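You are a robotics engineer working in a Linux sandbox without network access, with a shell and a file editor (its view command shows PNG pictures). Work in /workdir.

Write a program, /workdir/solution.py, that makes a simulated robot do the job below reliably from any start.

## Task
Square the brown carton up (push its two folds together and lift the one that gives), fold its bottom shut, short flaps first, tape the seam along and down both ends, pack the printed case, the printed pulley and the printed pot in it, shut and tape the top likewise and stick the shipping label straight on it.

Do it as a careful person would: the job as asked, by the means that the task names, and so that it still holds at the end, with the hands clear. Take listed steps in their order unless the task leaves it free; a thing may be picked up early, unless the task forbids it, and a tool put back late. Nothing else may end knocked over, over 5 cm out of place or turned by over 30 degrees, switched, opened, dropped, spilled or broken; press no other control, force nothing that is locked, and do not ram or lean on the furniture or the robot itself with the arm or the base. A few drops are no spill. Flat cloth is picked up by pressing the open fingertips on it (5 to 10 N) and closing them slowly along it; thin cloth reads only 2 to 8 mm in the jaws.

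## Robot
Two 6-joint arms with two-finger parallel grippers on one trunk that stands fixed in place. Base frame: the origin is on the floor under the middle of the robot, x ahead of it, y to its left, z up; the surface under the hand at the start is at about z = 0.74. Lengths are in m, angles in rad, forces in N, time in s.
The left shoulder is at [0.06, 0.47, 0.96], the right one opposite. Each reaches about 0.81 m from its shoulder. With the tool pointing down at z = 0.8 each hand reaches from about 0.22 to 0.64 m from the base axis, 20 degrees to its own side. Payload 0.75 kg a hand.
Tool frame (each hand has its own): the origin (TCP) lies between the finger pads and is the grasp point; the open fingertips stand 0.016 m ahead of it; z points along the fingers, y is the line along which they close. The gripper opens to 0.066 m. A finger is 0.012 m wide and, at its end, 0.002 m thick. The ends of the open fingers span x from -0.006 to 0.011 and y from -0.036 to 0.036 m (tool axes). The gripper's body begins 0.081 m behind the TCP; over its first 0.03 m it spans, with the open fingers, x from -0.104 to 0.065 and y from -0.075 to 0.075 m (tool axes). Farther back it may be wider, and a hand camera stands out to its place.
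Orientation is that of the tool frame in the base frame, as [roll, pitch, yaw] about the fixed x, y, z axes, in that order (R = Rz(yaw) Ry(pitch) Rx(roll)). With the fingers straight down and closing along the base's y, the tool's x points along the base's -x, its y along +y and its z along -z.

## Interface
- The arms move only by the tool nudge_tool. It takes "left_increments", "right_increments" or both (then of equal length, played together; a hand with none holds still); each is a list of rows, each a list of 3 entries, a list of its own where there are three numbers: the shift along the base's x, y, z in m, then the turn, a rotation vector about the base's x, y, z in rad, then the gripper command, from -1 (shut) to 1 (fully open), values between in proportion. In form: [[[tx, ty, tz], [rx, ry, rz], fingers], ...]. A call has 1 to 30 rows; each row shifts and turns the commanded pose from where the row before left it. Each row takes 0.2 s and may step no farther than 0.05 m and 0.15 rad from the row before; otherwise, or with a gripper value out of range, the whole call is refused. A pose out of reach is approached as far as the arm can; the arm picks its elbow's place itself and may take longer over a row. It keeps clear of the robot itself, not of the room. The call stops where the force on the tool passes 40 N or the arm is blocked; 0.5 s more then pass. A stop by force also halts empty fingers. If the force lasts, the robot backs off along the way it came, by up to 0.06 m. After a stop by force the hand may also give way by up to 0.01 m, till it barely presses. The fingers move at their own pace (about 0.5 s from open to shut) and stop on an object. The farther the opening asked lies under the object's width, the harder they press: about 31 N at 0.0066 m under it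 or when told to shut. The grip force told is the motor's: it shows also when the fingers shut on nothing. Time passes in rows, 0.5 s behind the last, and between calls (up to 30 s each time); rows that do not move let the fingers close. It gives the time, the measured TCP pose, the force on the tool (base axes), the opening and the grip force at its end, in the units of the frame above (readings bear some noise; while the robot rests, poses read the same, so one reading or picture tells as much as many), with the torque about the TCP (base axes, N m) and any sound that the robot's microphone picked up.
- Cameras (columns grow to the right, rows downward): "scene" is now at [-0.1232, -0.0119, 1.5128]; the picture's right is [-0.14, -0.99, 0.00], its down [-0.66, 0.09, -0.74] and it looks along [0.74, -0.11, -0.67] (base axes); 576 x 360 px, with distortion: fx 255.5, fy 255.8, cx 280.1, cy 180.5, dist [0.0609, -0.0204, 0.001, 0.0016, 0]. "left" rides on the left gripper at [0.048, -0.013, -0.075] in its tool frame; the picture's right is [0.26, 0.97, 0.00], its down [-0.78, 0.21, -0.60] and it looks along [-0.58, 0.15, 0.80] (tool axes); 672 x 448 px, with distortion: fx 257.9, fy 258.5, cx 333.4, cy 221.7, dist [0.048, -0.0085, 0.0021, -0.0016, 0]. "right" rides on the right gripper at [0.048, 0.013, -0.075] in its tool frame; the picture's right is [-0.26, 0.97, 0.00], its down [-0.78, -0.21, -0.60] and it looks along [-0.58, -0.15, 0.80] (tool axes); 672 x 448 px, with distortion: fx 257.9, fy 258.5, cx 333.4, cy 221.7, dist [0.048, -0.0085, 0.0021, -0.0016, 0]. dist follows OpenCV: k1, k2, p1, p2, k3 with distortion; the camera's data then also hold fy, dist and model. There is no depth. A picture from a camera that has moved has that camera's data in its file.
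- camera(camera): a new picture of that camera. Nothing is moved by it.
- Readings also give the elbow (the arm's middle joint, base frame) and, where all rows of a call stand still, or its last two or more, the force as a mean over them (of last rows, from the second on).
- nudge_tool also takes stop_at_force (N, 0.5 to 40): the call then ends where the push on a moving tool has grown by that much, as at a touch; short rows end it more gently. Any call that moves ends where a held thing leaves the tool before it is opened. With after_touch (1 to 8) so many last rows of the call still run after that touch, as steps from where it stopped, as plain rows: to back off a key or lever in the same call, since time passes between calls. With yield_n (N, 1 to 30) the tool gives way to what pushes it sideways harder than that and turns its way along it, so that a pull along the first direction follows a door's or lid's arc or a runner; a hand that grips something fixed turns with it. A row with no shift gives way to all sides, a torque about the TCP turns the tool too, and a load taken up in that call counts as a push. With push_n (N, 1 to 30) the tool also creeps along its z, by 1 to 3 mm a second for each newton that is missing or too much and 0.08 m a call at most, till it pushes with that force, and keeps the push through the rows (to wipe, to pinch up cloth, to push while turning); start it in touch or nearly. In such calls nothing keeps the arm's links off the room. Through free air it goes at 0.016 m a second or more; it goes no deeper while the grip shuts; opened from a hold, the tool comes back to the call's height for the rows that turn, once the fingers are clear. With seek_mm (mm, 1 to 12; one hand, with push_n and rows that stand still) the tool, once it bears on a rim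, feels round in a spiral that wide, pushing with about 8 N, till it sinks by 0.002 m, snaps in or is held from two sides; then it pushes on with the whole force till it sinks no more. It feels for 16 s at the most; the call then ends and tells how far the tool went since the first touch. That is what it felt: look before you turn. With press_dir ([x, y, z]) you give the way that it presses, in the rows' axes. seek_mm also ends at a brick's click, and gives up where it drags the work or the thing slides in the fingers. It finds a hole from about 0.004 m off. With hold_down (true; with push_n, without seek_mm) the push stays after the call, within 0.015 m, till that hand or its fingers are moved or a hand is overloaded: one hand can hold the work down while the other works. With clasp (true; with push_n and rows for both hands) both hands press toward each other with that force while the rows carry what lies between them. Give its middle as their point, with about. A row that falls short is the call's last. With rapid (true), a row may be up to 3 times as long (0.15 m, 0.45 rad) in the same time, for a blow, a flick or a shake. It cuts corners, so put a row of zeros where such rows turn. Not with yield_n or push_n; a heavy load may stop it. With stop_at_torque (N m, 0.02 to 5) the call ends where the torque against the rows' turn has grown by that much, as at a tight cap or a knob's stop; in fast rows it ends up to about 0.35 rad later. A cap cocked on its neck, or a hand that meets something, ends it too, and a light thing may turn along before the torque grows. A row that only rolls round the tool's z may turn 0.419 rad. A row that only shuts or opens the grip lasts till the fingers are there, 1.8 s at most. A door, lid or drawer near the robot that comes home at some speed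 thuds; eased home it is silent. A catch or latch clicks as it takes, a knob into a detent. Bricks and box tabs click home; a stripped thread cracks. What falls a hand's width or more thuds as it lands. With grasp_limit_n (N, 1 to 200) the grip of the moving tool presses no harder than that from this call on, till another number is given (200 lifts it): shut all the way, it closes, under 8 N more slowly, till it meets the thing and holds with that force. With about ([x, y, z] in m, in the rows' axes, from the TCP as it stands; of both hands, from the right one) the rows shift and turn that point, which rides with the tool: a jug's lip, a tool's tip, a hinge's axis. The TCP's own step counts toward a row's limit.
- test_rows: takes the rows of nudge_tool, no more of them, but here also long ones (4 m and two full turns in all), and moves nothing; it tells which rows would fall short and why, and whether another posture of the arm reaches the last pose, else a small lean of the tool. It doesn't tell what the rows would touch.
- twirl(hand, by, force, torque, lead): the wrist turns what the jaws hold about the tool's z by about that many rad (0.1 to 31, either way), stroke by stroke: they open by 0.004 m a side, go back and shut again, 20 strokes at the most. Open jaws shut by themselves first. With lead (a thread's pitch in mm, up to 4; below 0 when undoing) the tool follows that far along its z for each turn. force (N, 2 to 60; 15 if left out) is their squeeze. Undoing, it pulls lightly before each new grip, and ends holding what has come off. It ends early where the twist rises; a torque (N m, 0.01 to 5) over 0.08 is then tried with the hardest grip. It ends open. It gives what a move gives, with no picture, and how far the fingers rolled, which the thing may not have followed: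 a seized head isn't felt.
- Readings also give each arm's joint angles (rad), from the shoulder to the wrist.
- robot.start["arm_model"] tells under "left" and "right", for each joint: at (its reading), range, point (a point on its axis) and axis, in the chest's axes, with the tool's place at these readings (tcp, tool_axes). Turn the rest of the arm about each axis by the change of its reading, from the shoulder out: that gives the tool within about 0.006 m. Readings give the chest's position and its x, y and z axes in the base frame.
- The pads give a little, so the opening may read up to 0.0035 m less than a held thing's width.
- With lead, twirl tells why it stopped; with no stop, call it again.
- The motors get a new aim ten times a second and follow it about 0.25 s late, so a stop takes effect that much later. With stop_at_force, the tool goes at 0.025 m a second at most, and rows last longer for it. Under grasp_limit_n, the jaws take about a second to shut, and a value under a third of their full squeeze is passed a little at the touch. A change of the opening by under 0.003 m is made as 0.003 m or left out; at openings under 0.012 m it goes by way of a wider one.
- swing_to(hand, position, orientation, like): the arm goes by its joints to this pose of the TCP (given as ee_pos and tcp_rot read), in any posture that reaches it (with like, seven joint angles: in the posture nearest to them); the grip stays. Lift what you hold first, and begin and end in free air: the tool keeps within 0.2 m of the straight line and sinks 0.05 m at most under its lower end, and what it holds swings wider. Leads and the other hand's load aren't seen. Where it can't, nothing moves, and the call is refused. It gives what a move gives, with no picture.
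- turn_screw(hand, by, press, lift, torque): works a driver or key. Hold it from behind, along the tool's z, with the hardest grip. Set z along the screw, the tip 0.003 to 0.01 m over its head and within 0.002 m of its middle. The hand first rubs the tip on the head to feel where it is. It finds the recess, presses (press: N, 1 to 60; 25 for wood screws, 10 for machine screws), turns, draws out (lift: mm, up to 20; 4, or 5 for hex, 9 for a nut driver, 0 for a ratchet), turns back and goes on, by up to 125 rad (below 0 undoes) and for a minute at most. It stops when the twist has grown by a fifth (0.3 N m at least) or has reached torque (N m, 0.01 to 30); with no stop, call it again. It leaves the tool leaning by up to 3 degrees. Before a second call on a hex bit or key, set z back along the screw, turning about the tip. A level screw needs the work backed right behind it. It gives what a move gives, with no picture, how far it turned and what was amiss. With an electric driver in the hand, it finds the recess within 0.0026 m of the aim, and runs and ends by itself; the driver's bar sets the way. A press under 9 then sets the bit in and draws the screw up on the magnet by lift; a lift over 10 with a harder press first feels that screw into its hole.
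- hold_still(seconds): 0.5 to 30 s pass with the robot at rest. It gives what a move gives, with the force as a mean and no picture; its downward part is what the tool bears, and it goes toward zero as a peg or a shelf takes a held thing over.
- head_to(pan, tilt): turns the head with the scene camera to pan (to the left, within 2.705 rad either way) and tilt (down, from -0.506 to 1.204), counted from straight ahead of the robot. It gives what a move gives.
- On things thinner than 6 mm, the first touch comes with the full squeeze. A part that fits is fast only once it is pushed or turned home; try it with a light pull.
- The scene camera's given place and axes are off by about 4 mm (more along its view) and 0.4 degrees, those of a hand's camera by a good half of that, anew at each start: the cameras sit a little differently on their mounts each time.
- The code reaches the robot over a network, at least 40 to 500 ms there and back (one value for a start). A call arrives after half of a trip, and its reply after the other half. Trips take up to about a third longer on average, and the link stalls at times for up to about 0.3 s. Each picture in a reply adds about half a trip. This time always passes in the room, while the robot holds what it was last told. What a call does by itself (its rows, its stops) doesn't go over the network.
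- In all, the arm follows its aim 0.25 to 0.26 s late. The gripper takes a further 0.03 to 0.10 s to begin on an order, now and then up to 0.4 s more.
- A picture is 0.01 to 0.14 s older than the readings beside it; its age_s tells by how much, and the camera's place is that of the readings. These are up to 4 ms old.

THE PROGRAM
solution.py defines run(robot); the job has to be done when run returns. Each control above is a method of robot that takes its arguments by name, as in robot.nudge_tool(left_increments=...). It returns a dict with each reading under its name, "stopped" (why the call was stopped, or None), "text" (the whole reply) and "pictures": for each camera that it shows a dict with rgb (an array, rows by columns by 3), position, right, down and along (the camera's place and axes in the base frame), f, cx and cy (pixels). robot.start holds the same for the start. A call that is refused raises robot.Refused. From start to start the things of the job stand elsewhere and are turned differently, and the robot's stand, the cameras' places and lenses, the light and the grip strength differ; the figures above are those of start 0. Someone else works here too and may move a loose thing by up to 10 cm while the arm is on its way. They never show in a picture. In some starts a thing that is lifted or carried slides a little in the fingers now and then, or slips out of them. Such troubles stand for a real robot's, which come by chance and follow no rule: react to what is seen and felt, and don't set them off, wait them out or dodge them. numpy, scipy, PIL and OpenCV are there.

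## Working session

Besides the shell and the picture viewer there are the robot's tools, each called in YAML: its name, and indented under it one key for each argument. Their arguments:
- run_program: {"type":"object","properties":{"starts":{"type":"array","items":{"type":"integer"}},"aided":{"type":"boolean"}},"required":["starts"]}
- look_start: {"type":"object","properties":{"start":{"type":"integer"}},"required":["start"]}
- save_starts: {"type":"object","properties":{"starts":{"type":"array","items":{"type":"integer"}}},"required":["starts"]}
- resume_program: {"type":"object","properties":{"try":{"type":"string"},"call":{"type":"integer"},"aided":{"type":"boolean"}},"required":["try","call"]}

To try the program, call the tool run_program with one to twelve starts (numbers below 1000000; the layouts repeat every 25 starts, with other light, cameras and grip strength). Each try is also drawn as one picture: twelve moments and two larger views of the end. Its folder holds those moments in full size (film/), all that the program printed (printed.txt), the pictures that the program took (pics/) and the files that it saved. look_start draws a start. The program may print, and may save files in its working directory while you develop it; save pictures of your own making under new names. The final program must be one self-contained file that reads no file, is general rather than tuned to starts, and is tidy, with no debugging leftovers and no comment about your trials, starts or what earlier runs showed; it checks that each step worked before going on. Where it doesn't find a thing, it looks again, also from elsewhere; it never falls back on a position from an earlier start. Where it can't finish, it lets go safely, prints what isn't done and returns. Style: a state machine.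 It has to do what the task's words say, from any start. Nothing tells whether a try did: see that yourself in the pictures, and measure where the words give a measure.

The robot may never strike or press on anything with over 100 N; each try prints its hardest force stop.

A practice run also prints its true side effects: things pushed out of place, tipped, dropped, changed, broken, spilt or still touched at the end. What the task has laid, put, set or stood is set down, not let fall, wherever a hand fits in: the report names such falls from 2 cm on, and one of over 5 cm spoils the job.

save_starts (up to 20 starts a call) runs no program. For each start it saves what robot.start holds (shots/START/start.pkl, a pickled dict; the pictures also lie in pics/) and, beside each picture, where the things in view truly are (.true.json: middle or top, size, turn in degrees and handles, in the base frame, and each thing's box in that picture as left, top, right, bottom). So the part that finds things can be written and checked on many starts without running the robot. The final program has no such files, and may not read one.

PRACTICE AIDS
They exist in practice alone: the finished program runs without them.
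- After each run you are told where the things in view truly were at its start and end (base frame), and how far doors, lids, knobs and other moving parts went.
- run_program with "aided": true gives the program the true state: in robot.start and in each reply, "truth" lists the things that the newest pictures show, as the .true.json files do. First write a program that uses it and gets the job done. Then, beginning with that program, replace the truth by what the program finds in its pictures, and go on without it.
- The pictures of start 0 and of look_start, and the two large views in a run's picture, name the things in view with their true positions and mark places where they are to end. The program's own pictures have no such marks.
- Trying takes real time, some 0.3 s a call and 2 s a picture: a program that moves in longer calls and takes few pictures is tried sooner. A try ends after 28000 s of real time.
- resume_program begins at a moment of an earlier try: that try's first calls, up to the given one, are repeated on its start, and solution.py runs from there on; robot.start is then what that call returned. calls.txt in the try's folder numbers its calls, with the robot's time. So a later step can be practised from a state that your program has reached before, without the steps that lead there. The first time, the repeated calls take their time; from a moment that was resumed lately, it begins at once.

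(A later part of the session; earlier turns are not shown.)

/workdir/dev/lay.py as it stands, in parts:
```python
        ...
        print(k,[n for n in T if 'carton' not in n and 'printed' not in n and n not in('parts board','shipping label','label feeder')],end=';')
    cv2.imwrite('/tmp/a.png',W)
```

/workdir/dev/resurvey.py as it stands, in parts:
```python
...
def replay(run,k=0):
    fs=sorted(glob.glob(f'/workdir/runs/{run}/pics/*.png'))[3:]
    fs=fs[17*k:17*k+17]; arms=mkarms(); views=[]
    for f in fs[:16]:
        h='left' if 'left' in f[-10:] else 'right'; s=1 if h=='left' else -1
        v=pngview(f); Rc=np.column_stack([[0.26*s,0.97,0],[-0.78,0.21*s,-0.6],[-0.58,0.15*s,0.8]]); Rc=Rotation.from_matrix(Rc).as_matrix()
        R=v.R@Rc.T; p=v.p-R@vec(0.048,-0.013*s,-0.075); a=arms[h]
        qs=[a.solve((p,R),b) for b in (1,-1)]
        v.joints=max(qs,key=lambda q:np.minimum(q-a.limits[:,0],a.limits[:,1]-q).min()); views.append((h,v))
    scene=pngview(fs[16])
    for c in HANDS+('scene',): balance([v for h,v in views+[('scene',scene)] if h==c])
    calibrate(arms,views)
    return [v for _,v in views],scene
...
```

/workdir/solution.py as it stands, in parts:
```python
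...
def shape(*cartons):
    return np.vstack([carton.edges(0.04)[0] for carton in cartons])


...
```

run_program:
  starts: [325,347,349,344,330,336,338,339,341,342,345,346]

```text
start 325: the program ran to its end; ended at 801 s after 526 calls; force stops 0; side effects: none; picture: runs/162_start325/film.png
truly, at the start (base frame, m): brown carton middle [0.429, -0.052, 0.742], turned -85.0 degrees; printed case middle [0.451, 0.305, 0.763], turned -118.0 degrees; brown carton inside top [0.385, -0.055, 0.818], turned -85.0 degrees; printed pulley middle [0.53, 0.253, 0.764], turned -124.0 degrees; printed pot middle [0.609, 0.201, 0.769], turned -124.0 degrees; shipping label middle [0.61, -0.303, 0.815], turned -103.0 degrees; brown carton front bottom flap middle [0.341, -0.059, 0.742], turned to 0.0 degrees (shut 90.0, open 0.0); brown carton left bottom flap middle [0.342, -0.023, 0.748], turned to 0.0 degrees (shut 90.0, open 0.0); brown carton back bottom flap middle [0.352, -0.208, 0.751], turned to 0.0 degrees (shut 90.0, open 0.0); brown carton left wall middle [0.426, -0.017, 0.748], turned to 2.0 degrees (shut 90.0, open 0.0); brown carton back wall middle [0.441, -0.201, 0.751], turned to 178.0 degrees (shut 90.0, open 0.0); brown carton left top flap middle [0.511, -0.01, 0.748], turned to 0.0 degrees (shut 90.0, open 0.0); brown carton front top flap middle [0.518, -0.045, 0.742], turned to 0.0 degrees (shut 90.0, open 0.0); brown carton back top flap middle [0.53, -0.194, 0.751], turned to 0.0 degrees (shut 90.0, open 0.0); parts board middle [0.53, 0.253, 0.744], turned -124.0 degrees; label feeder middle [0.635, -0.309, 0.777], turned -103.0 degrees
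truly, at the end (base frame, m): brown carton middle [0.395, -0.138, 0.792], turned 150.0 degrees; shipping label middle [0.405, -0.084, 0.845], turned -118.0 degrees; red tape gun middle [0.489, -0.5, 0.769], turned 2.0 degrees
truly, parts that move: brown carton front bottom flap turns from 90 (shut) to 0 (open) degrees: 0 at the start, -2.1 to 90.4 on the way, 90.1 at the end; brown carton left bottom flap turns from 90 (shut) to 0 (open) degrees: 0 at the start, 0 to 172 on the way, 89.7 at the end; brown carton back bottom flap turns from 90 (shut) to 0 (open) degrees: 0 at the start, -7.7 to 90.4 on the way, 90.1 at the end; brown carton left wall turns from 90 (shut) to 0 (open) degrees: 2 at the start, 2 to 135 on the way, 87.4 at the end; brown carton back wall turns from 90 (shut) to 0 (open) degrees: 178 at the start, 45 to 178 on the way, 92.6 at the end; brown carton left top flap turns from 90 (shut) to 0 (open) degrees: 0 at the start, 0 to 172 on the way, 90.8 at the end; brown carton front top flap turns from 90 (shut) to 0 (open) degrees: 0 at the start, -0.1 to 90.3 on the way, 90.3 at the end; brown carton back top flap turns from 90 (shut) to 0 (open) degrees: 0 at the start, -0.9 to 90.4 on the way, 90.2 at the end

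start 347: the program ran to its end; ended at 911 s after 519 calls; force stops 0; side effects: none; picture: runs/162_start347/film.png
truly, at the start (base frame, m): printed case middle [0.397, 0.406, 0.763], turned -140.0 degrees; brown carton inside top [0.43, -0.009, 0.818], turned -113.0 degrees; printed pulley middle [0.451, 0.328, 0.764], turned -146.0 degrees; printed pot middle [0.504, 0.25, 0.769], turned -146.0 degrees; shipping label middle [0.619, -0.264, 0.815], turned -89.0 degrees; brown carton back bottom flap middle [0.331, -0.13, 0.751], turned to 0.0 degrees (shut 90.0, open 0.0); brown carton front bottom flap middle [0.389, 0.008, 0.742], turned to 0.0 degrees (shut 90.0, open 0.0); brown carton back wall middle [0.413, -0.165, 0.751], turned to 178.0 degrees (shut 90.0, open 0.0); brown carton left bottom flap middle [0.407, 0.039, 0.748], turned to 0.0 degrees (shut 90.0, open 0.0); brown carton left wall middle [0.485, 0.006, 0.748], turned to 2.0 degrees (shut 90.0, open 0.0); parts board middle [0.451, 0.328, 0.744], turned -146.0 degrees; brown carton back top flap middle [0.495, -0.199, 0.751], turned to 0.0 degrees (shut 90.0, open 0.0); brown carton front top flap middle [0.553, -0.061, 0.742], turned to 0.0 degrees (shut 90.0, open 0.0); brown carton left top flap middle [0.563, -0.027, 0.748], turned to 0.0 degrees (shut 90.0, open 0.0); label feeder middle [0.645, -0.264, 0.777], turned -89.0 degrees; red tape gun middle [0.464, -0.431, 0.769], turned -8.0 degrees
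truly, at the end (base frame, m): brown carton middle [0.4, -0.134, 0.792], turned 151.0 degrees; shipping label middle [0.408, -0.077, 0.845], turned -119.0 degrees; red tape gun middle [0.469, -0.433, 0.769], turned -8.0 degrees
truly, parts that move: brown carton back bottom flap turns from 90 (shut) to 0 (open) degrees: 0 at the start, -9.6 to 90.5 on the way, 90.1 at the end; brown carton front bottom flap turns from 90 (shut) to 0 (open) degrees: 0 at the start, -2.7 to 90.5 on the way, 90 at the end; brown carton back wall turns from 90 (shut) to 0 (open) degrees: 178 at the start, 45 to 178 on the way, 92.6 at the end; brown carton left bottom flap turns from 90 (shut) to 0 (open) degrees: 0 at the start, 0 to 172 on the way, 89.8 at the end; brown carton left wall turns from 90 (shut) to 0 (open) degrees: 2 at the start, 2 to 135 on the way, 87.4 at the end; brown carton back top flap turns from 90 (shut) to 0 (open) degrees: 0 at the start, 0 to 90.4 on the way, 90.2 at the end; brown carton front top flap turns from 90 (shut) to 0 (open) degrees: 0 at the start, -0.7 to 90.4 on the way, 90.3 at the end; brown carton left top flap turns from 90 (shut) to 0 (open) degrees: 0 at the start, 0 to 172 on the way, 91 at the end

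start 349: the program ran to its end; ended at 993 s after 528 calls; force stops 0; side effects: none; picture: runs/162_start349/film.png
truly, at the start (base frame, m): brown carton middle [0.499, -0.102, 0.742], turned -107.0 degrees; printed case middle [0.569, 0.336, 0.763], turned 153.0 degrees; brown carton inside top [0.457, -0.09, 0.818], turned -107.0 degrees; printed pulley middle [0.518, 0.257, 0.764], turned 147.0 degrees; printed pot middle [0.467, 0.177, 0.769], turned 147.0 degrees; shipping label middle [0.655, -0.333, 0.815], turned -85.0 degrees; brown carton front bottom flap middle [0.414, -0.077, 0.742], turned to 0.0 degrees (shut 90.0, open 0.0); brown carton back bottom flap middle [0.371, -0.22, 0.751], turned to 0.0 degrees (shut 90.0, open 0.0); brown carton left bottom flap middle [0.428, -0.044, 0.748], turned to 0.0 degrees (shut 90.0, open 0.0); parts board middle [0.518, 0.257, 0.744], turned 147.0 degrees; brown carton back wall middle [0.456, -0.246, 0.751], turned to 178.0 degrees (shut 90.0, open 0.0); brown carton left wall middle [0.509, -0.069, 0.748], turned to 2.0 degrees (shut 90.0, open 0.0); brown carton left top flap middle [0.591, -0.093, 0.748], turned to 0.0 degrees (shut 90.0, open 0.0); brown carton front top flap middle [0.584, -0.128, 0.742], turned to 0.0 degrees (shut 90.0, open 0.0); brown carton back top flap middle [0.541, -0.272, 0.751], turned to 0.0 degrees (shut 90.0, open 0.0)
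truly, at the end (base frame, m): brown carton middle [0.399, -0.15, 0.792], turned 153.0 degrees; shipping label middle [0.406, -0.099, 0.845], turned -118.0 degrees
truly, parts that move: brown carton front bottom flap turns from 90 (shut) to 0 (open) degrees: 0 at the start, -1.5 to 90.9 on the way, 90.2 at the end; brown carton back bottom flap turns from 90 (shut) to 0 (open) degrees: 0 at the start, -6.9 to 90.7 on the way, 90.1 at the end; brown carton left bottom flap turns from 90 (shut) to 0 (open) degrees: 0 at the start, 0 to 172 on the way, 89.9 at the end; brown carton back wall turns from 90 (shut) to 0 (open) degrees: 178 at the start, 45 to 178 on the way, 91.2 at the end; brown carton left wall turns from 90 (shut) to 0 (open) degrees: 2 at the start, 2 to 135 on the way, 88.8 at the end; brown carton left top flap turns from 90 (shut) to 0 (open) degrees: 0 at the start, 0 to 172 on the way, 91.7 at the end; brown carton front top flap turns from 90 (shut) to 0 (open) degrees: 0 at the start, -2.2 to 90.5 on the way, 90.4 at the end; brown carton back top flap turns from 90 (shut) to 0 (open) degrees: 0 at the start, -1.1 to 90.5 on the way, 90.3 at the end

start 344: the program ran to its end; ended at 861 s after 520 calls; force stops 0; side effects: none; picture: runs/162_start344/film.png
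truly, at the start (base frame, m): brown carton middle [0.418, 0.105, 0.742], turned -94.0 degrees; printed case middle [0.49, 0.423, 0.763], turned -115.0 degrees; brown carton inside top [0.374, 0.108, 0.818], turned -94.0 degrees; printed pulley middle [0.571, 0.374, 0.764], turned -121.0 degrees; printed pot middle [0.652, 0.325, 0.769], turned -121.0 degrees; shipping label middle [0.667, -0.184, 0.815], turned -108.0 degrees; brown carton back bottom flap middle [0.32, -0.039, 0.751], turned to 0.0 degrees (shut 90.0, open 0.0); brown carton back wall middle [0.409, -0.045, 0.751], turned to 178.0 degrees (shut 90.0, open 0.0); brown carton front bottom flap middle [0.329, 0.11, 0.742], turned to 0.0 degrees (shut 90.0, open 0.0); brown carton left bottom flap middle [0.335, 0.145, 0.748], turned to 0.0 degrees (shut 90.0, open 0.0); brown carton back top flap middle [0.498, -0.05, 0.751], turned to 0.0 degrees (shut 90.0, open 0.0); brown carton left wall middle [0.42, 0.14, 0.748], turned to 2.0 degrees (shut 90.0, open 0.0); parts board middle [0.571, 0.374, 0.744], turned -121.0 degrees; brown carton front top flap middle [0.507, 0.099, 0.742], turned to 0.0 degrees (shut 90.0, open 0.0); brown carton left top flap middle [0.505, 0.135, 0.748], turned to 0.0 degrees (shut 90.0, open 0.0); red tape gun middle [0.441, -0.271, 0.769], turned 3.0 degrees
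truly, at the end (base frame, m): brown carton middle [0.361, -0.056, 0.792], turned 150.0 degrees; shipping label middle [0.374, -0.009, 0.845], turned -121.0 degrees
truly, parts that move: brown carton back bottom flap turns from 90 (shut) to 0 (open) degrees: 0 at the start, -7.1 to 90.4 on the way, 90.1 at the end; brown carton back wall turns from 90 (shut) to 0 (open) degrees: 178 at the start, 45 to 178 on the way, 92.4 at the end; brown carton front bottom flap turns from 90 (shut) to 0 (open) degrees: 0 at the start, -1.5 to 90.5 on the way, 90 at the end; brown carton left bottom flap turns from 90 (shut) to 0 (open) degrees: 0 at the start, 0 to 172 on the way, 89.8 at the end; brown carton back top flap turns from 90 (shut) to 0 (open) degrees: 0 at the start, -0.6 to 90.4 on the way, 90.2 at the end; brown carton left wall turns from 90 (shut) to 0 (open) degrees: 2 at the start, 2 to 135 on the way, 87.6 at the end; brown carton front top flap turns from 90 (shut) to 0 (open) degrees: 0 at the start, -0.6 to 90.4 on the way, 90.4 at the end; brown carton left top flap turns from 90 (shut) to 0 (open) degrees: 0 at the start, 0 to 172 on the way, 92.9 at the end

start 330: the program ran to its end; ended at 876 s after 527 calls; force stops 1, the hardest at 40 N; side effects: none; picture: runs/162_start330/film.png
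truly, at the start (base frame, m): brown carton middle [0.377, 0.071, 0.742], turned -113.0 degrees; printed case middle [0.564, 0.456, 0.763], turned 137.0 degrees; brown carton inside top [0.335, 0.088, 0.818], turned -113.0 degrees; printed pulley middle [0.493, 0.394, 0.764], turned 131.0 degrees; printed pot middle [0.422, 0.331, 0.769], turned 131.0 degrees; shipping label middle [0.565, -0.132, 0.815], turned -97.0 degrees; brown carton back wall middle [0.318, -0.067, 0.751], turned to 178.0 degrees (shut 90.0, open 0.0); brown carton back top flap middle [0.4, -0.102, 0.751], turned to 0.0 degrees (shut 90.0, open 0.0); brown carton left wall middle [0.39, 0.103, 0.748], turned to 2.0 degrees (shut 90.0, open 0.0); brown carton back bottom flap middle [0.237, -0.033, 0.751], turned to 0.0 degrees (shut 90.0, open 0.0); brown carton front top flap middle [0.458, 0.036, 0.742], turned to 0.0 degrees (shut 90.0, open 0.0); brown carton left top flap middle [0.469, 0.07, 0.748], turned to 0.0 degrees (shut 90.0, open 0.0); brown carton front bottom flap middle [0.295, 0.105, 0.742], turned to 0.0 degrees (shut 90.0, open 0.0); brown carton left bottom flap middle [0.312, 0.136, 0.748], turned to 0.0 degrees (shut 90.0, open 0.0); parts board middle [0.493, 0.394, 0.744], turned 131.0 degrees; label feeder middle [0.591, -0.136, 0.777], turned -97.0 degrees
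truly, at the end (base frame, m): brown carton middle [0.393, -0.035, 0.792], turned 156.0 degrees; shipping label middle [0.391, 0.015, 0.845], turned -116.0 degrees; red tape gun middle [0.456, -0.333, 0.769], turned 34.0 degrees
truly, parts that move: brown carton back wall turns from 90 (shut) to 0 (open) degrees: 178 at the start, 45 to 178 on the way, 92.4 at the end; brown carton back top flap turns from 90 (shut) to 0 (open) degrees: 0 at the start, 0 to 90.5 on the way, 90.3 at the end; brown carton left wall turns from 90 (shut) to 0 (open) degrees: 2 at the start, 2 to 135 on the way, 87.6 at the end; brown carton back bottom flap turns from 90 (shut) to 0 (open) degrees: 0 at the start, -7.6 to 90.5 on the way, 90.1 at the end; brown carton front top flap turns from 90 (shut) to 0 (open) degrees: 0 at the start, -1.8 to 90.4 on the way, 90.3 at the end; brown carton left top flap turns from 90 (shut) to 0 (open) degrees: 0 at the start, 0 to 172 on the way, 93.2 at the end; brown carton front bottom flap turns from 90 (shut) to 0 (open) degrees: 0 at the start, -3 to 90.5 on the way, 90.2 at the end; brown carton left bottom flap turns from 90 (shut) to 0 (open) degrees: 0 at the start, 0 to 172 on the way, 89.9 at the end

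start 336: the program ran to its end; ended at 892 s after 545 calls; force stops 0; side effects: none; picture: runs/162_start336/film.png
truly, at the start (base frame, m): brown carton middle [0.369, -0.047, 0.742], turned -83.0 degrees; printed case middle [0.399, 0.246, 0.763], turned -71.0 degrees; brown carton inside top [0.325, -0.052, 0.818], turned -83.0 degrees; printed pulley middle [0.491, 0.268, 0.764], turned -77.0 degrees; printed pot middle [0.583, 0.29, 0.769], turned -77.0 degrees; shipping label middle [0.557, -0.312, 0.815], turned -107.0 degrees; parts board middle [0.491, 0.268, 0.744], turned -77.0 degrees; brown carton left bottom flap middle [0.281, -0.023, 0.748], turned to 0.0 degrees (shut 90.0, open 0.0); brown carton front bottom flap middle [0.281, -0.058, 0.742], turned to 0.0 degrees (shut 90.0, open 0.0); brown carton left top flap middle [0.449, -0.001, 0.748], turned to 0.0 degrees (shut 90.0, open 0.0); brown carton left wall middle [0.365, -0.012, 0.748], turned to 2.0 degrees (shut 90.0, open 0.0); brown carton back bottom flap middle [0.301, -0.207, 0.751], turned to 0.0 degrees (shut 90.0, open 0.0); brown carton front top flap middle [0.458, -0.035, 0.742], turned to 0.0 degrees (shut 90.0, open 0.0); brown carton back wall middle [0.389, -0.195, 0.751], turned to 178.0 degrees (shut 90.0, open 0.0); brown carton back top flap middle [0.477, -0.184, 0.751], turned to 0.0 degrees (shut 90.0, open 0.0); leaflet middle [0.822, 0.09, 0.873], turned -74.0 degrees
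truly, at the end (base frame, m): brown carton middle [0.394, -0.154, 0.792], turned 155.0 degrees; shipping label middle [0.396, -0.105, 0.845], turned -115.0 degrees; red tape gun middle [0.452, -0.514, 0.769], turned 3.0 degrees
truly, parts that move: brown carton left bottom flap turns from 90 (shut) to 0 (open) degrees: 0 at the start, 0 to 172 on the way, 89.9 at the end; brown carton front bottom flap turns from 90 (shut) to 0 (open) degrees: 0 at the start, -1.7 to 90.5 on the way, 90.1 at the end; brown carton left top flap turns from 90 (shut) to 0 (open) degrees: 0 at the start, 0 to 172 on the way, 94.5 at the end; brown carton left wall turns from 90 (shut) to 0 (open) degrees: 2 at the start, 2 to 135 on the way, 87.6 at the end; brown carton back bottom flap turns from 90 (shut) to 0 (open) degrees: 0 at the start, -6.6 to 90.5 on the way, 90.1 at the end; brown carton front top flap turns from 90 (shut) to 0 (open) degrees: 0 at the start, -1.5 to 90.5 on the way, 90.4 at the end; brown carton back wall turns from 90 (shut) to 0 (open) degrees: 178 at the start, 45 to 178 on the way, 92.4 at the end; brown carton back top flap turns from 90 (shut) to 0 (open) degrees: 0 at the start, -1 to 90.5 on the way, 90.2 at the end
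pick_part: the case is not under the hand

start 338: the program ran to its end; ended at 1294 s after 645 calls; force stops 0; side effects: none; picture: runs/162_start338/film.png
truly, at the start (base frame, m): brown carton middle [0.439, -0.042, 0.742], turned -91.0 degrees; printed case middle [0.345, 0.264, 0.763], turned -98.0 degrees; brown carton inside top [0.394, -0.041, 0.818], turned -91.0 degrees; printed pulley middle [0.437, 0.24, 0.764], turned -104.0 degrees; printed pot middle [0.529, 0.216, 0.769], turned -105.0 degrees; shipping label middle [0.614, -0.248, 0.815], turned -102.0 degrees; brown carton back bottom flap middle [0.347, -0.19, 0.751], turned to 0.0 degrees (shut 90.0, open 0.0); brown carton back wall middle [0.436, -0.191, 0.751], turned to 178.0 degrees (shut 90.0, open 0.0); brown carton back top flap middle [0.524, -0.193, 0.751], turned to 0.0 degrees (shut 90.0, open 0.0); brown carton front bottom flap middle [0.35, -0.04, 0.742], turned to 0.0 degrees (shut 90.0, open 0.0); brown carton left bottom flap middle [0.355, -0.005, 0.748], turned to 0.0 degrees (shut 90.0, open 0.0); brown carton left wall middle [0.44, -0.007, 0.748], turned to 2.0 degrees (shut 90.0, open 0.0); brown carton front top flap middle [0.528, -0.044, 0.742], turned to 0.0 degrees (shut 90.0, open 0.0); brown carton left top flap middle [0.525, -0.008, 0.748], turned to 0.0 degrees (shut 90.0, open 0.0); label feeder middle [0.64, -0.253, 0.777], turned -102.0 degrees; parts board middle [0.437, 0.24, 0.744], turned -105.0 degrees
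truly, at the end (base frame, m): brown carton middle [0.367, -0.149, 0.792], turned 149.0 degrees; shipping label middle [0.377, -0.101, 0.845], turned -122.0 degrees; red tape gun middle [0.431, -0.459, 0.769], turned -10.0 degrees
truly, parts that move: brown carton back bottom flap turns from 90 (shut) to 0 (open) degrees: 0 at the start, -6.5 to 90.8 on the way, 90.1 at the end; brown carton back wall turns from 90 (shut) to 0 (open) degrees: 178 at the start, 45 to 178 on the way, 91.1 at the end; brown carton back top flap turns from 90 (shut) to 0 (open) degrees: 0 at the start, -0.3 to 90.7 on the way, 90.4 at the end; brown carton front bottom flap turns from 90 (shut) to 0 (open) degrees: 0 at the start, -2.1 to 90.9 on the way, 90.2 at the end; brown carton left bottom flap turns from 90 (shut) to 0 (open) degrees: 0 at the start, 0 to 172 on the way, 89.9 at the end; brown carton left wall turns from 90 (shut) to 0 (open) degrees: 2 at the start, 2 to 135 on the way, 88.9 at the end; brown carton front top flap turns from 90 (shut) to 0 (open) degrees: 0 at the start, -2 to 90.6 on the way, 90.5 at the end; brown carton left top flap turns from 90 (shut) to 0 (open) degrees: 0 at the start, 0 to 172 on the way, 94.2 at the end

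start 339: the program ran to its end; ended at 1032 s after 518 calls; force stops 0; side effects: none; picture: runs/162_start339/film.png
truly, at the start (base frame, m): brown carton middle [0.499, 0.014, 0.742], turned -101.0 degrees; printed case middle [0.545, 0.397, 0.763], turned 150.0 degrees; brown carton inside top [0.455, 0.022, 0.818], turned -101.0 degrees; printed pulley middle [0.489, 0.32, 0.764], turned 144.0 degrees; printed pot middle [0.433, 0.243, 0.769], turned 144.0 degrees; shipping label middle [0.654, -0.265, 0.815], turned -90.0 degrees; parts board middle [0.489, 0.32, 0.744], turned 144.0 degrees; brown carton left bottom flap middle [0.422, 0.064, 0.748], turned to 0.0 degrees (shut 90.0, open 0.0); brown carton left wall middle [0.506, 0.048, 0.748], turned to 2.0 degrees (shut 90.0, open 0.0); brown carton back bottom flap middle [0.383, -0.116, 0.751], turned to 0.0 degrees (shut 90.0, open 0.0); brown carton front bottom flap middle [0.412, 0.031, 0.742], turned to 0.0 degrees (shut 90.0, open 0.0); brown carton left top flap middle [0.589, 0.032, 0.748], turned to 0.0 degrees (shut 90.0, open 0.0); brown carton back wall middle [0.47, -0.134, 0.751], turned to 178.0 degrees (shut 90.0, open 0.0); brown carton front top flap middle [0.586, -0.003, 0.742], turned to 0.0 degrees (shut 90.0, open 0.0); brown carton back top flap middle [0.557, -0.151, 0.751], turned to 0.0 degrees (shut 90.0, open 0.0)
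truly, at the end (base frame, m): brown carton middle [0.379, -0.143, 0.792], turned 148.0 degrees; shipping label middle [0.39, -0.098, 0.845], turned -122.0 degrees; red tape gun middle [0.502, -0.433, 0.769], turned -7.0 degrees
truly, parts that move: brown carton left bottom flap turns from 90 (shut) to 0 (open) degrees: 0 at the start, 0 to 172 on the way, 89.8 at the end; brown carton left wall turns from 90 (shut) to 0 (open) degrees: 2 at the start, 2 to 135 on the way, 88.3 at the end; brown carton back bottom flap turns from 90 (shut) to 0 (open) degrees: 0 at the start, -5.5 to 90.7 on the way, 90.1 at the end; brown carton front bottom flap turns from 90 (shut) to 0 (open) degrees: 0 at the start, -1.7 to 91 on the way, 90 at the end; brown carton left top flap turns from 90 (shut) to 0 (open) degrees: 0 at the start, 0 to 172 on the way, 93 at the end; brown carton back wall turns from 90 (shut) to 0 (open) degrees: 178 at the start, 45 to 178 on the way, 91.7 at the end; brown carton front top flap turns from 90 (shut) to 0 (open) degrees: 0 at the start, -2.2 to 90.4 on the way, 90.4 at the end; brown carton back top flap turns from 90 (shut) to 0 (open) degrees: 0 at the start, -0.5 to 90.6 on the way, 90.3 at the end

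start 341: the program ran to its end; ended at 613 s after 376 calls; force stops 0; side effects: none; picture: runs/162_start341/film.png
truly, at the start (base frame, m): brown carton middle [0.377, -0.08, 0.742], turned -107.0 degrees; printed case middle [0.445, 0.197, 0.763], turned 55.0 degrees; brown carton inside top [0.334, -0.066, 0.818], turned -107.0 degrees; printed pulley middle [0.373, 0.259, 0.764], turned 49.0 degrees; printed pot middle [0.302, 0.321, 0.769], turned 49.0 degrees; shipping label middle [0.559, -0.331, 0.815], turned -90.0 degrees; brown carton left wall middle [0.387, -0.046, 0.748], turned to 2.0 degrees (shut 90.0, open 0.0); brown carton front bottom flap middle [0.292, -0.053, 0.742], turned to 0.0 degrees (shut 90.0, open 0.0); brown carton left bottom flap middle [0.306, -0.021, 0.748], turned to 0.0 degrees (shut 90.0, open 0.0); brown carton back wall middle [0.332, -0.223, 0.751], turned to 178.0 degrees (shut 90.0, open 0.0); brown carton back bottom flap middle [0.247, -0.196, 0.751], turned to 0.0 degrees (shut 90.0, open 0.0); parts board middle [0.373, 0.259, 0.744], turned 49.0 degrees; brown carton left top flap middle [0.468, -0.072, 0.748], turned to 0.0 degrees (shut 90.0, open 0.0); brown carton front top flap middle [0.462, -0.106, 0.742], turned to 0.0 degrees (shut 90.0, open 0.0); brown carton back top flap middle [0.417, -0.249, 0.751], turned to 0.0 degrees (shut 90.0, open 0.0); label feeder middle [0.585, -0.331, 0.777], turned -90.0 degrees
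truly, at the end (base frame, m): brown carton middle [0.34, -0.128, 0.866], turned -30.0 degrees; printed case middle [0.445, 0.197, 0.763], turned 55.0 degrees; brown carton inside top [0.378, -0.062, 0.911], turned -30.0 degrees; printed pulley middle [0.373, 0.259, 0.764], turned 49.0 degrees; printed pot middle [0.302, 0.321, 0.769], turned 49.0 degrees; shipping label middle [0.559, -0.331, 0.815], turned -90.0 degrees; red tape gun middle [0.26, -0.464, 0.767], turned 77.0 degrees; brown carton front bottom flap middle [0.359, -0.095, 0.917], turned to 90.3 degrees (shut 90.0, open 0.0); brown carton right bottom flap middle [0.446, -0.099, 0.912], turned to 92.0 degrees (shut 90.0, open 0.0)
truly, parts that move: brown carton left wall turns from 90 (shut) to 0 (open) degrees: 2 at the start, 2 to 135 on the way, 87.4 at the end; brown carton front bottom flap turns from 90 (shut) to 0 (open) degrees: 0 at the start, -1.6 to 90.5 on the way, 90.3 at the end; brown carton left bottom flap turns from 90 (shut) to 0 (open) degrees: 0 at the start, 0 to 172 on the way, 91.8 at the end; brown carton back wall turns from 90 (shut) to 0 (open) degrees: 178 at the start, 45 to 178 on the way, 92.6 at the end; brown carton back bottom flap turns from 90 (shut) to 0 (open) degrees: 0 at the start, -7 to 90.5 on the way, 90.4 at the end; brown carton left top flap turns from 90 (shut) to 0 (open) degrees: 0 at the start, 0 to 0 on the way, 0 at the end; brown carton front top flap turns from 90 (shut) to 0 (open) degrees: 0 at the start, -1.7 to 3.4 on the way, 0.3 at the end; brown carton back top flap turns from 90 (shut) to 0 (open) degrees: 0 at the start, -0.3 to 3.8 on the way, 0.8 at the end
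put_gun: an arm was stopped: stopped in row 10 (right hand): the held thing left the tool; the commanded pose is now the measured one
right_gun: the right arm falls short of its path
recover: the right arm falls short of its path
recover: the right arm falls short of its path
recover: the right arm falls short of its path
recover: the right arm falls short of its path
recover: the right arm falls short of its path
recover: the right arm falls short of its path
recover: the right arm falls short of its path
recover: the right arm falls short of its path
recover: the right arm falls short of its path
recover: the right arm falls short of its path
recover: the right arm falls short of its path
recover: the right arm falls short of its path
recover: the right arm falls short of its path
recover: the right arm falls short of its path
recover: the right arm falls short of its path
Not done: shut and tape the bottom, pack the case, pack the pulley, pack the pot, shut and tape the top, stick the label on.

start 342: the program ran to its end; ended at 843 s after 520 calls; force stops 0; side effects: none; picture: runs/162_start342/film.png
truly, at the start (base frame, m): brown carton middle [0.487, 0.028, 0.742], turned -90.0 degrees; printed case middle [0.452, 0.44, 0.763], turned -142.0 degrees; brown carton inside top [0.442, 0.028, 0.818], turned -90.0 degrees; printed pulley middle [0.503, 0.36, 0.764], turned -148.0 degrees; printed pot middle [0.554, 0.28, 0.769], turned -148.0 degrees; shipping label middle [0.658, -0.211, 0.815], turned -103.0 degrees; parts board middle [0.503, 0.36, 0.744], turned -148.0 degrees; brown carton back bottom flap middle [0.398, -0.122, 0.751], turned to 0.0 degrees (shut 90.0, open 0.0); brown carton front bottom flap middle [0.398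, 0.028, 0.742], turned to 0.0 degrees (shut 90.0, open 0.0); brown carton left bottom flap middle [0.402, 0.063, 0.748], turned to 0.0 degrees (shut 90.0, open 0.0); brown carton back wall middle [0.487, -0.122, 0.751], turned to 178.0 degrees (shut 90.0, open 0.0); brown carton left wall middle [0.487, 0.063, 0.748], turned to 2.0 degrees (shut 90.0, open 0.0); brown carton back top flap middle [0.576, -0.122, 0.751], turned to 0.0 degrees (shut 90.0, open 0.0)
truly, at the end (base frame, m): brown carton middle [0.427, -0.07, 0.792], turned 149.0 degrees; shipping label middle [0.435, -0.022, 0.845], turned -119.0 degrees
truly, parts that move: brown carton back bottom flap turns from 90 (shut) to 0 (open) degrees: 0 at the start, -7 to 90.5 on the way, 90.1 at the end; brown carton front bottom flap turns from 90 (shut) to 0 (open) degrees: 0 at the start, -1.9 to 90.5 on the way, 90.2 at the end; brown carton left bottom flap turns from 90 (shut) to 0 (open) degrees: 0 at the start, 0 to 172 on the way, 89.9 at the end; brown carton back wall turns from 90 (shut) to 0 (open) degrees: 178 at the start, 45 to 178 on the way, 92.5 at the end; brown carton left wall turns from 90 (shut) to 0 (open) degrees: 2 at the start, 2 to 135 on the way, 87.5 at the end; brown carton back top flap turns from 90 (shut) to 0 (open) degrees: 0 at the start, -0.4 to 90.4 on the way, 90.2 at the end; brown carton front top flap turns from 90 (shut) to 0 (open) degrees: 0 at the start, -1.1 to 90.4 on the way, 90.4 at the end; brown carton left top flap turns from 90 (shut) to 0 (open) degrees: 0 at the start, 0 to 172 on the way, 92.4 at the end

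start 345: the program ran to its end; ended at 824 s after 492 calls; force stops 0; side effects: none; picture: runs/162_start345/film.png
truly, at the start (base frame, m): brown carton middle [0.434, -0.011, 0.742], turned -108.0 degrees; printed case middle [0.376, 0.247, 0.763], turned -36.0 degrees; brown carton inside top [0.392, 0.003, 0.818], turned -108.0 degrees; printed pulley middle [0.439, 0.318, 0.764], turned -42.0 degrees; printed pot middle [0.502, 0.389, 0.769], turned -42.0 degrees; shipping label middle [0.613, -0.272, 0.815], turned -68.0 degrees; brown carton back bottom flap middle [0.304, -0.126, 0.751], turned to 0.0 degrees (shut 90.0, open 0.0); parts board middle [0.439, 0.318, 0.744], turned -42.0 degrees; brown carton back wall middle [0.388, -0.153, 0.751], turned to 178.0 degrees (shut 90.0, open 0.0); brown carton front bottom flap middle [0.35, 0.017, 0.742], turned to 0.0 degrees (shut 90.0, open 0.0); brown carton left bottom flap middle [0.364, 0.049, 0.748], turned to 0.0 degrees (shut 90.0, open 0.0); brown carton left wall middle [0.445, 0.023, 0.748], turned to 2.0 degrees (shut 90.0, open 0.0); brown carton back top flap middle [0.473, -0.181, 0.751], turned to 0.0 degrees (shut 90.0, open 0.0); brown carton front top flap middle [0.519, -0.038, 0.742], turned to 0.0 degrees (shut 90.0, open 0.0); brown carton left top flap middle [0.526, -0.003, 0.748], turned to 0.0 degrees (shut 90.0, open 0.0); label feeder middle [0.637, -0.263, 0.777], turned -68.0 degrees
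truly, at the end (base frame, m): brown carton middle [0.393, -0.138, 0.792], turned 152.0 degrees; printed case middle [0.442, -0.04, 0.758], turned 62.0 degrees; shipping label middle [0.613, -0.272, 0.815], turned -68.0 degrees; red tape gun middle [0.347, -0.358, 0.767], turned 9.0 degrees
truly, parts that move: brown carton back bottom flap turns from 90 (shut) to 0 (open) degrees: 0 at the start, -7.7 to 90.5 on the way, 90.1 at the end; brown carton back wall turns from 90 (shut) to 0 (open) degrees: 178 at the start, 45 to 178 on the way, 92.6 at the end; brown carton front bottom flap turns from 90 (shut) to 0 (open) degrees: 0 at the start, -1.5 to 90.5 on the way, 90.1 at the end; brown carton left bottom flap turns from 90 (shut) to 0 (open) degrees: 0 at the start, 0 to 172 on the way, 89.8 at the end; brown carton left wall turns from 90 (shut) to 0 (open) degrees: 2 at the start, 2 to 135 on the way, 87.4 at the end; brown carton back top flap turns from 90 (shut) to 0 (open) degrees: 0 at the start, 0 to 90.5 on the way, 53.3 at the end; brown carton front top flap turns from 90 (shut) to 0 (open) degrees: 0 at the start, -1.4 to 90.4 on the way, 53.3 at the end; brown carton left top flap turns from 90 (shut) to 0 (open) degrees: 0 at the start, 0 to 172 on the way, 94.6 at the end
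pick_part: the pot is not under the hand
take_gun: an arm was stopped: stopped in row 4 (right hand): the held thing left the tool; the commanded pose is now the measured one
put_gun: the right arm cannot follow its path
put_gun: the right arm cannot follow its path
put_gun: the right arm cannot follow its path
put_gun: the right arm cannot follow its path
put_gun: the right arm cannot follow its path
put_gun: the right arm cannot follow its path
put_gun: the right arm cannot follow its path
put_gun: the right arm cannot follow its path
put_gun: the right arm cannot follow its path
put_gun: the right arm cannot follow its path
put_gun: the right arm cannot follow its path
put_gun: the right arm cannot follow its path
put_gun: the right arm cannot follow its path
put_gun: the right arm cannot follow its path
put_gun: the right arm cannot follow its path
Not done: shut and tape the top, stick the label on.

start 346: the program ran to its end; ended at 914 s after 512 calls; force stops 0; side effects: none; picture: runs/162_start346/film.png
truly, at the start (base frame, m): brown carton middle [0.435, -0.027, 0.742], turned -93.0 degrees; printed case middle [0.563, 0.261, 0.763], turned 80.0 degrees; brown carton inside top [0.39, -0.024, 0.818], turned -93.0 degrees; printed pulley middle [0.472, 0.287, 0.764], turned 74.0 degrees; printed pot middle [0.381, 0.314, 0.769], turned 74.0 degrees; shipping label middle [0.612, -0.233, 0.815], turned -101.0 degrees; brown carton back bottom flap middle [0.337, -0.171, 0.751], turned to 0.0 degrees (shut 90.0, open 0.0); brown carton back wall middle [0.426, -0.176, 0.751], turned to 178.0 degrees (shut 90.0, open 0.0); brown carton front bottom flap middle [0.346, -0.021, 0.742], turned to 0.0 degrees (shut 90.0, open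 0.0); brown carton left bottom flap middle [0.352, 0.014, 0.748], turned to 0.0 degrees (shut 90.0, open 0.0); brown carton left wall middle [0.437, 0.009, 0.748], turned to 2.0 degrees (shut 90.0, open 0.0); brown carton back top flap middle [0.515, -0.182, 0.751], turned to 0.0 degrees (shut 90.0, open 0.0); parts board middle [0.472, 0.287, 0.744], turned 74.0 degrees; brown carton front top flap middle [0.524, -0.032, 0.742], turned to 0.0 degrees (shut 90.0, open 0.0); brown carton left top flap middle [0.522, 0.003, 0.748], turned to 0.0 degrees (shut 90.0, open 0.0); label feeder middle [0.638, -0.238, 0.777], turned -101.0 degrees
truly, at the end (base frame, m): brown carton middle [0.362, -0.161, 0.792], turned 151.0 degrees; shipping label middle [0.369, -0.113, 0.845], turned -120.0 degrees; red tape gun middle [0.439, -0.452, 0.769], turned -13.0 degrees
truly, parts that move: brown carton back bottom flap turns from 90 (shut) to 0 (open) degrees: 0 at the start, -6.7 to 90.4 on the way, 90.1 at the end; brown carton back wall turns from 90 (shut) to 0 (open) degrees: 178 at the start, 45 to 178 on the way, 92.4 at the end; brown carton front bottom flap turns from 90 (shut) to 0 (open) degrees: 0 at the start, -1.7 to 90.5 on the way, 90 at the end; brown carton left bottom flap turns from 90 (shut) to 0 (open) degrees: 0 at the start, 0 to 172 on the way, 89.8 at the end; brown carton left wall turns from 90 (shut) to 0 (open) degrees: 2 at the start, 2 to 135 on the way, 87.6 at the end; brown carton back top flap turns from 90 (shut) to 0 (open) degrees: 0 at the start, -0.6 to 90.5 on the way, 90.3 at the end; brown carton front top flap turns from 90 (shut) to 0 (open) degrees: 0 at the start, -1.1 to 90.4 on the way, 90.4 at the end; brown carton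 left top flap turns from 90 (shut) to 0 (open) degrees: 0 at the start, 0 to 172 on the way, 93.6 at the end
pick_part: the case is not under the hand
```

```bash
cd /workdir; python3 - <<'EOF'
import cv2,numpy as np,glob,os
def last(run,lo,hi): return [f for f in sorted(glob.glob(f'runs/{run}/pics/*.png'))][lo:hi]
ims=[]
for run,fs in (('162_start341',last('162_start341',-5,None)+sorted(glob.glob('runs/162_start341/film/*'))[-1:]),('162_start345',last('162_start345',-5,None)+sorted(glob.glob('runs/162_start345/film/*'))[-1:])):
    for f in fs:
        im=cv2.imread(f)
        if im.shape[1]==576: im=im[40:340,126:576]
        im=cv2.resize(im,(450,300),interpolation=cv2.INTER_CUBIC); cv2.putText(im,run[-3:]+' '+os.path.basename(f),(4,16),0,0.55,(0,255,255),1); ims.append(im)
cv2.imwrite('/tmp/a.png',np.vstack([np.hstack(ims[i:i+3]) for i in range(0,12,3)]))
EOF
sed -n '/    def take_gun/,/    def roll/p;/    def put_gun/,/    def check_tape/p;/^def lowering_path/,/^def swung/p;/    def easiest/,/    def place_shut/p' solution.py; tail -n 160 runs/162_start341/calls.txt | awk '{printf "%s:%s:%s ", $1,$2,substr($4,1,3)}' | cut -c1-1100; echo; tail -n 110 runs/162_start345/calls.txt | awk '{printf "%s:%s:%s ", $1,$2,substr($4,1,3)}'| cut -c1-1000
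```

```text
def lowering_path(gun, roll, pivot):
    """The gun comes down nearly level, so that it would not tumble if it slipped. Then the open hand leaves."""
    grasp, R = gun_path(gun, roll)[2]
    return [(grasp + height * Z, turn(np.cross(Z, R[:, 0]), -rad(lean)) @ R) for height, lean in (
        (0.135, pivot - 30), (0.09, pivot - 30), (0.05, 18), (0.02, 13), (0, 10), (0.13, 10))]


def hoisting_path(grasp, yaw):
    """Down to the handle of the fallen gun, and up till that hangs from the pads."""
    return [(grasp + ahead * heading(yaw) + height * Z, axes(-Z, -heading(yaw)))
            for ahead, height in ((0, 0.13), (0, 0.045), (0, 0), (0.02, 0.1), (0.1, 0.28))]


def righting_path(gun, on_edge):
    """The hanging gun is laid over its nose onto its other side; if it stood on edge, aslant, so that it topples."""
    home, R = gun_path(gun)[2]
    way = R[:, 0]
    nose = home + 0.22 * way + 0.025 * on_edge * Z
    return [(nose + 0.265 * (np.sin(rad(hang)) * Z - np.cos(rad(hang)) * way) + height * Z,
             turn(way, rad(45) * on_edge * (hang < 30)) @ turn(np.cross(Z, way), -rad(lean)) @ R)
            for hang, height, lean in ((80, 0.01, 35), (70, -0.02, 38), (55, -0.02, 35), (40, -0.02, 28),
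                                       (22, -0.015, 20), (0, 0.008, 10), (0, 0.13, 10))]


def swung(first, last, way):
    def take_gun(self):
        body, arm = self.body, self.body.arms["right"]
        self.gun = find_gun(body.picture("scene")) or self.gun
        body.go(grip=dict(right=1), right=gun_path(self.gun))
        self.roll_side = np.sign(arm.goal[5])
        for attempt in range(5):
            found = find_handle(body.picture("right"), self.gun[1])
            if not found or norm(found[0] - self.gun[0]) > 0.04:
                raise Failed("the tape gun is not under the hand")
            if attempt and norm((found[0] - self.gun[0])[:2]) < 0.008:
                break
            self.gun = found
            path = gun_path(self.gun, self.roll_side)
            body.move(right=path[1])
            body.settle("right")
        self.gun_home = self.gun_home or self.gun
        body.move(right=path[2], step=0.012)
        body.grip(right=-1, squeeze=14)
        if not 0.018 < body.width("right") < 0.04:
            raise Failed("the tape gun is not in the fingers")
        self.hold = Hold()
        for pose in path[3:]:
            arm.load = min(Hold.WEIGHT, arm.load[0] + 1.5), self.hold.middle
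            body.move(right=pose, step=0.012)
            if pose is path[5]:
                body.grip(right=-1)         # the gun has turned between the pads as far as it should
        body.move(right=swung(path[-1], self.hold.pose(self.carton, *TAPE_WAY[0]), self.roll_side))
        return "aim_gun"

    def roll(self, along, height, lean, ahead=0.0, down=0.0, step=0.008):
    def put_gun(self):
        body, arm = self.body, self.body.arms["right"]
        self.back_off("left")
        path = lowering_path(self.gun_home, self.roll_side, self.hold.pivot)
        body.move(right=swung(path[0], self.hold.pose(self.carton, (-0.12, 0, 0.06), 10), self.roll_side)[::-1])
        for pose in path[1:4]:
            body.move(right=pose, step=0.012)
            arm.load = max(0, arm.load[0] - 1.5), self.hold.middle
        with contextlib.suppress(Failed):       # the handle may meet the table a little early
            body.move(right=path[4], step=0.008)
        body.grip(right=1)
        self.hold = None
        body.move(right=path[5])
        return "check_tape"

    def right_gun(self):
        """Turns over a tape gun that has fallen the wrong way up, and lays it where it was found."""
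        body, arm = self.body, self.body.arms["right"]
        self.rightings -= 1
        path = hoisting_path(*find_fallen_gun(body.picture("scene")))
        body.go(grip=dict(right=1), right=path)
        body.move(right=path[1])
        body.settle("right")
        body.move(right=path[2], step=0.01)
        body.grip(right=-1, squeeze=14)
        if body.width("right") < 0.018:
            raise Failed("the tape gun is not in the fingers")
        arm.load = Hold.WEIGHT, TIP
        body.move(right=path[3:], step=0.015)
        body.grip(right=-1)
        path = righting_path(self.gun_home, body.width("right") > 0.028)
        body.go(right=path)
        arm.load = 0.0, TIP
        body.move(right=path[1:-1], step=0.012)
        body.grip(right=1)
        body.move(right=path[-1])
        body.rest("right")
        return "take_stock"

    def check_tape(self):
    def easiest(self, hand, poses, enough=1.0):
        return max(poses, key=lambda pose: self.reach([(hand, [pose])], most=enough)[0])

    def place_shut(self):
217:375.8:nud 218:382.6:nud 219:384.0:nud 220:384.3:cam 221:387.4:nud 222:387.7:cam 223:389.9:cam 224:394.0:nud 225:395.3:nud 226:396.3:nud 227:397.3:nud 228:397.6:cam 229:399.4:nud 230:402.2:nud 231:404.0:nud 232:405.7:nud 233:407.5:nud 234:408.9:nud 235:410.7:nud 236:412.3:nud 237:413.6:nud 238:415.8:nud 239:417.8:nud 240:420.8:nud 241:421.1:cam 242:421.6:cam 243:427.5:nud 244:427.8:cam 245:429.3:nud 246:430.3:nud 247:431.5:nud 248:432.4:nud 249:432.7:cam 250:434.5:nud 251:437.6:nud 252:439.2:nud 253:441.1:nud 254:442.7:nud 255:443.7:nud 256:444.9:nud 257:445.9:nud 258:446.8:nud 259:448.4:nud 260:455.3:nud 261:459.3:nud 262:460.3:nud 263:461.3:nud 264:461.5:cam 265:462.8:nud 266:463.1:cam 267:465.2:nud 268:466.2:nud 269:467.2:nud 270:468.3:nud 271:469.3:nud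 272:470.2:nud 273:471.2:nud 274:472.2:nud 275:473.2:nud 276:474.2:nud 277:475.2:nud 278:476.3:nud 279:477.2:nud 280:478.2:nud 281:479.2:nud 282:480.4:nud 283:481.5:nud 284:482.5:nud 285:483.7:nud 286:484.7:nud 287:485.9:nud 288:487.0:nud 289:488.2:nud 290:488.5:cam 291:489.6:nud 292:491.0:nud 293:491.3:cam 294:492.6:nud 295:493.

383:683.8:nud 384:685.6:nud 385:688.3:nud 386:691.3:nud 387:692.7:nud 388:693.7:nud 389:697.5:nud 390:698.6:swi 391:699.6:nud 392:701.0:nud 393:702.0:nud 394:703.5:nud 395:704.5:nud 396:705.9:nud 397:706.9:nud 398:708.5:nud 399:709.5:nud 400:710.8:nud 401:711.8:nud 402:713.4:nud 403:714.4:nud 404:715.8:nud 405:716.7:nud 406:718.3:nud 407:719.3:nud 408:720.7:nud 409:721.7:nud 410:723.2:nud 411:724.2:nud 412:725.6:nud 413:726.5:nud 414:728.1:nud 415:729.2:nud 416:730.6:nud 417:731.5:nud 418:733.1:nud 419:734.1:nud 420:735.5:nud 421:736.6:nud 422:738.2:nud 423:739.2:nud 424:740.5:nud 425:741.5:nud 426:743.1:nud 427:744.1:nud 428:745.5:nud 429:746.4:nud 430:748.0:nud 431:749.0:nud 432:750.4:nud 433:751.4:nud 434:752.9:nud 435:753.9:nud 436:755.3:nud 437:756.2:nud 438:757.8:nud 439:759.0:nud 440:760.5:nud 441:761.4:nud 442:763.0:nud 443:764.0:nud 444:765.4:nud 445:766.4:nud 446:768.0:nud 447:769.3:nud 448:770.3:nud 449:771.9:nud 450:772.9:nud 451:773.9:nud 452:774.9:nud 453:775.9:nud 454:77
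```

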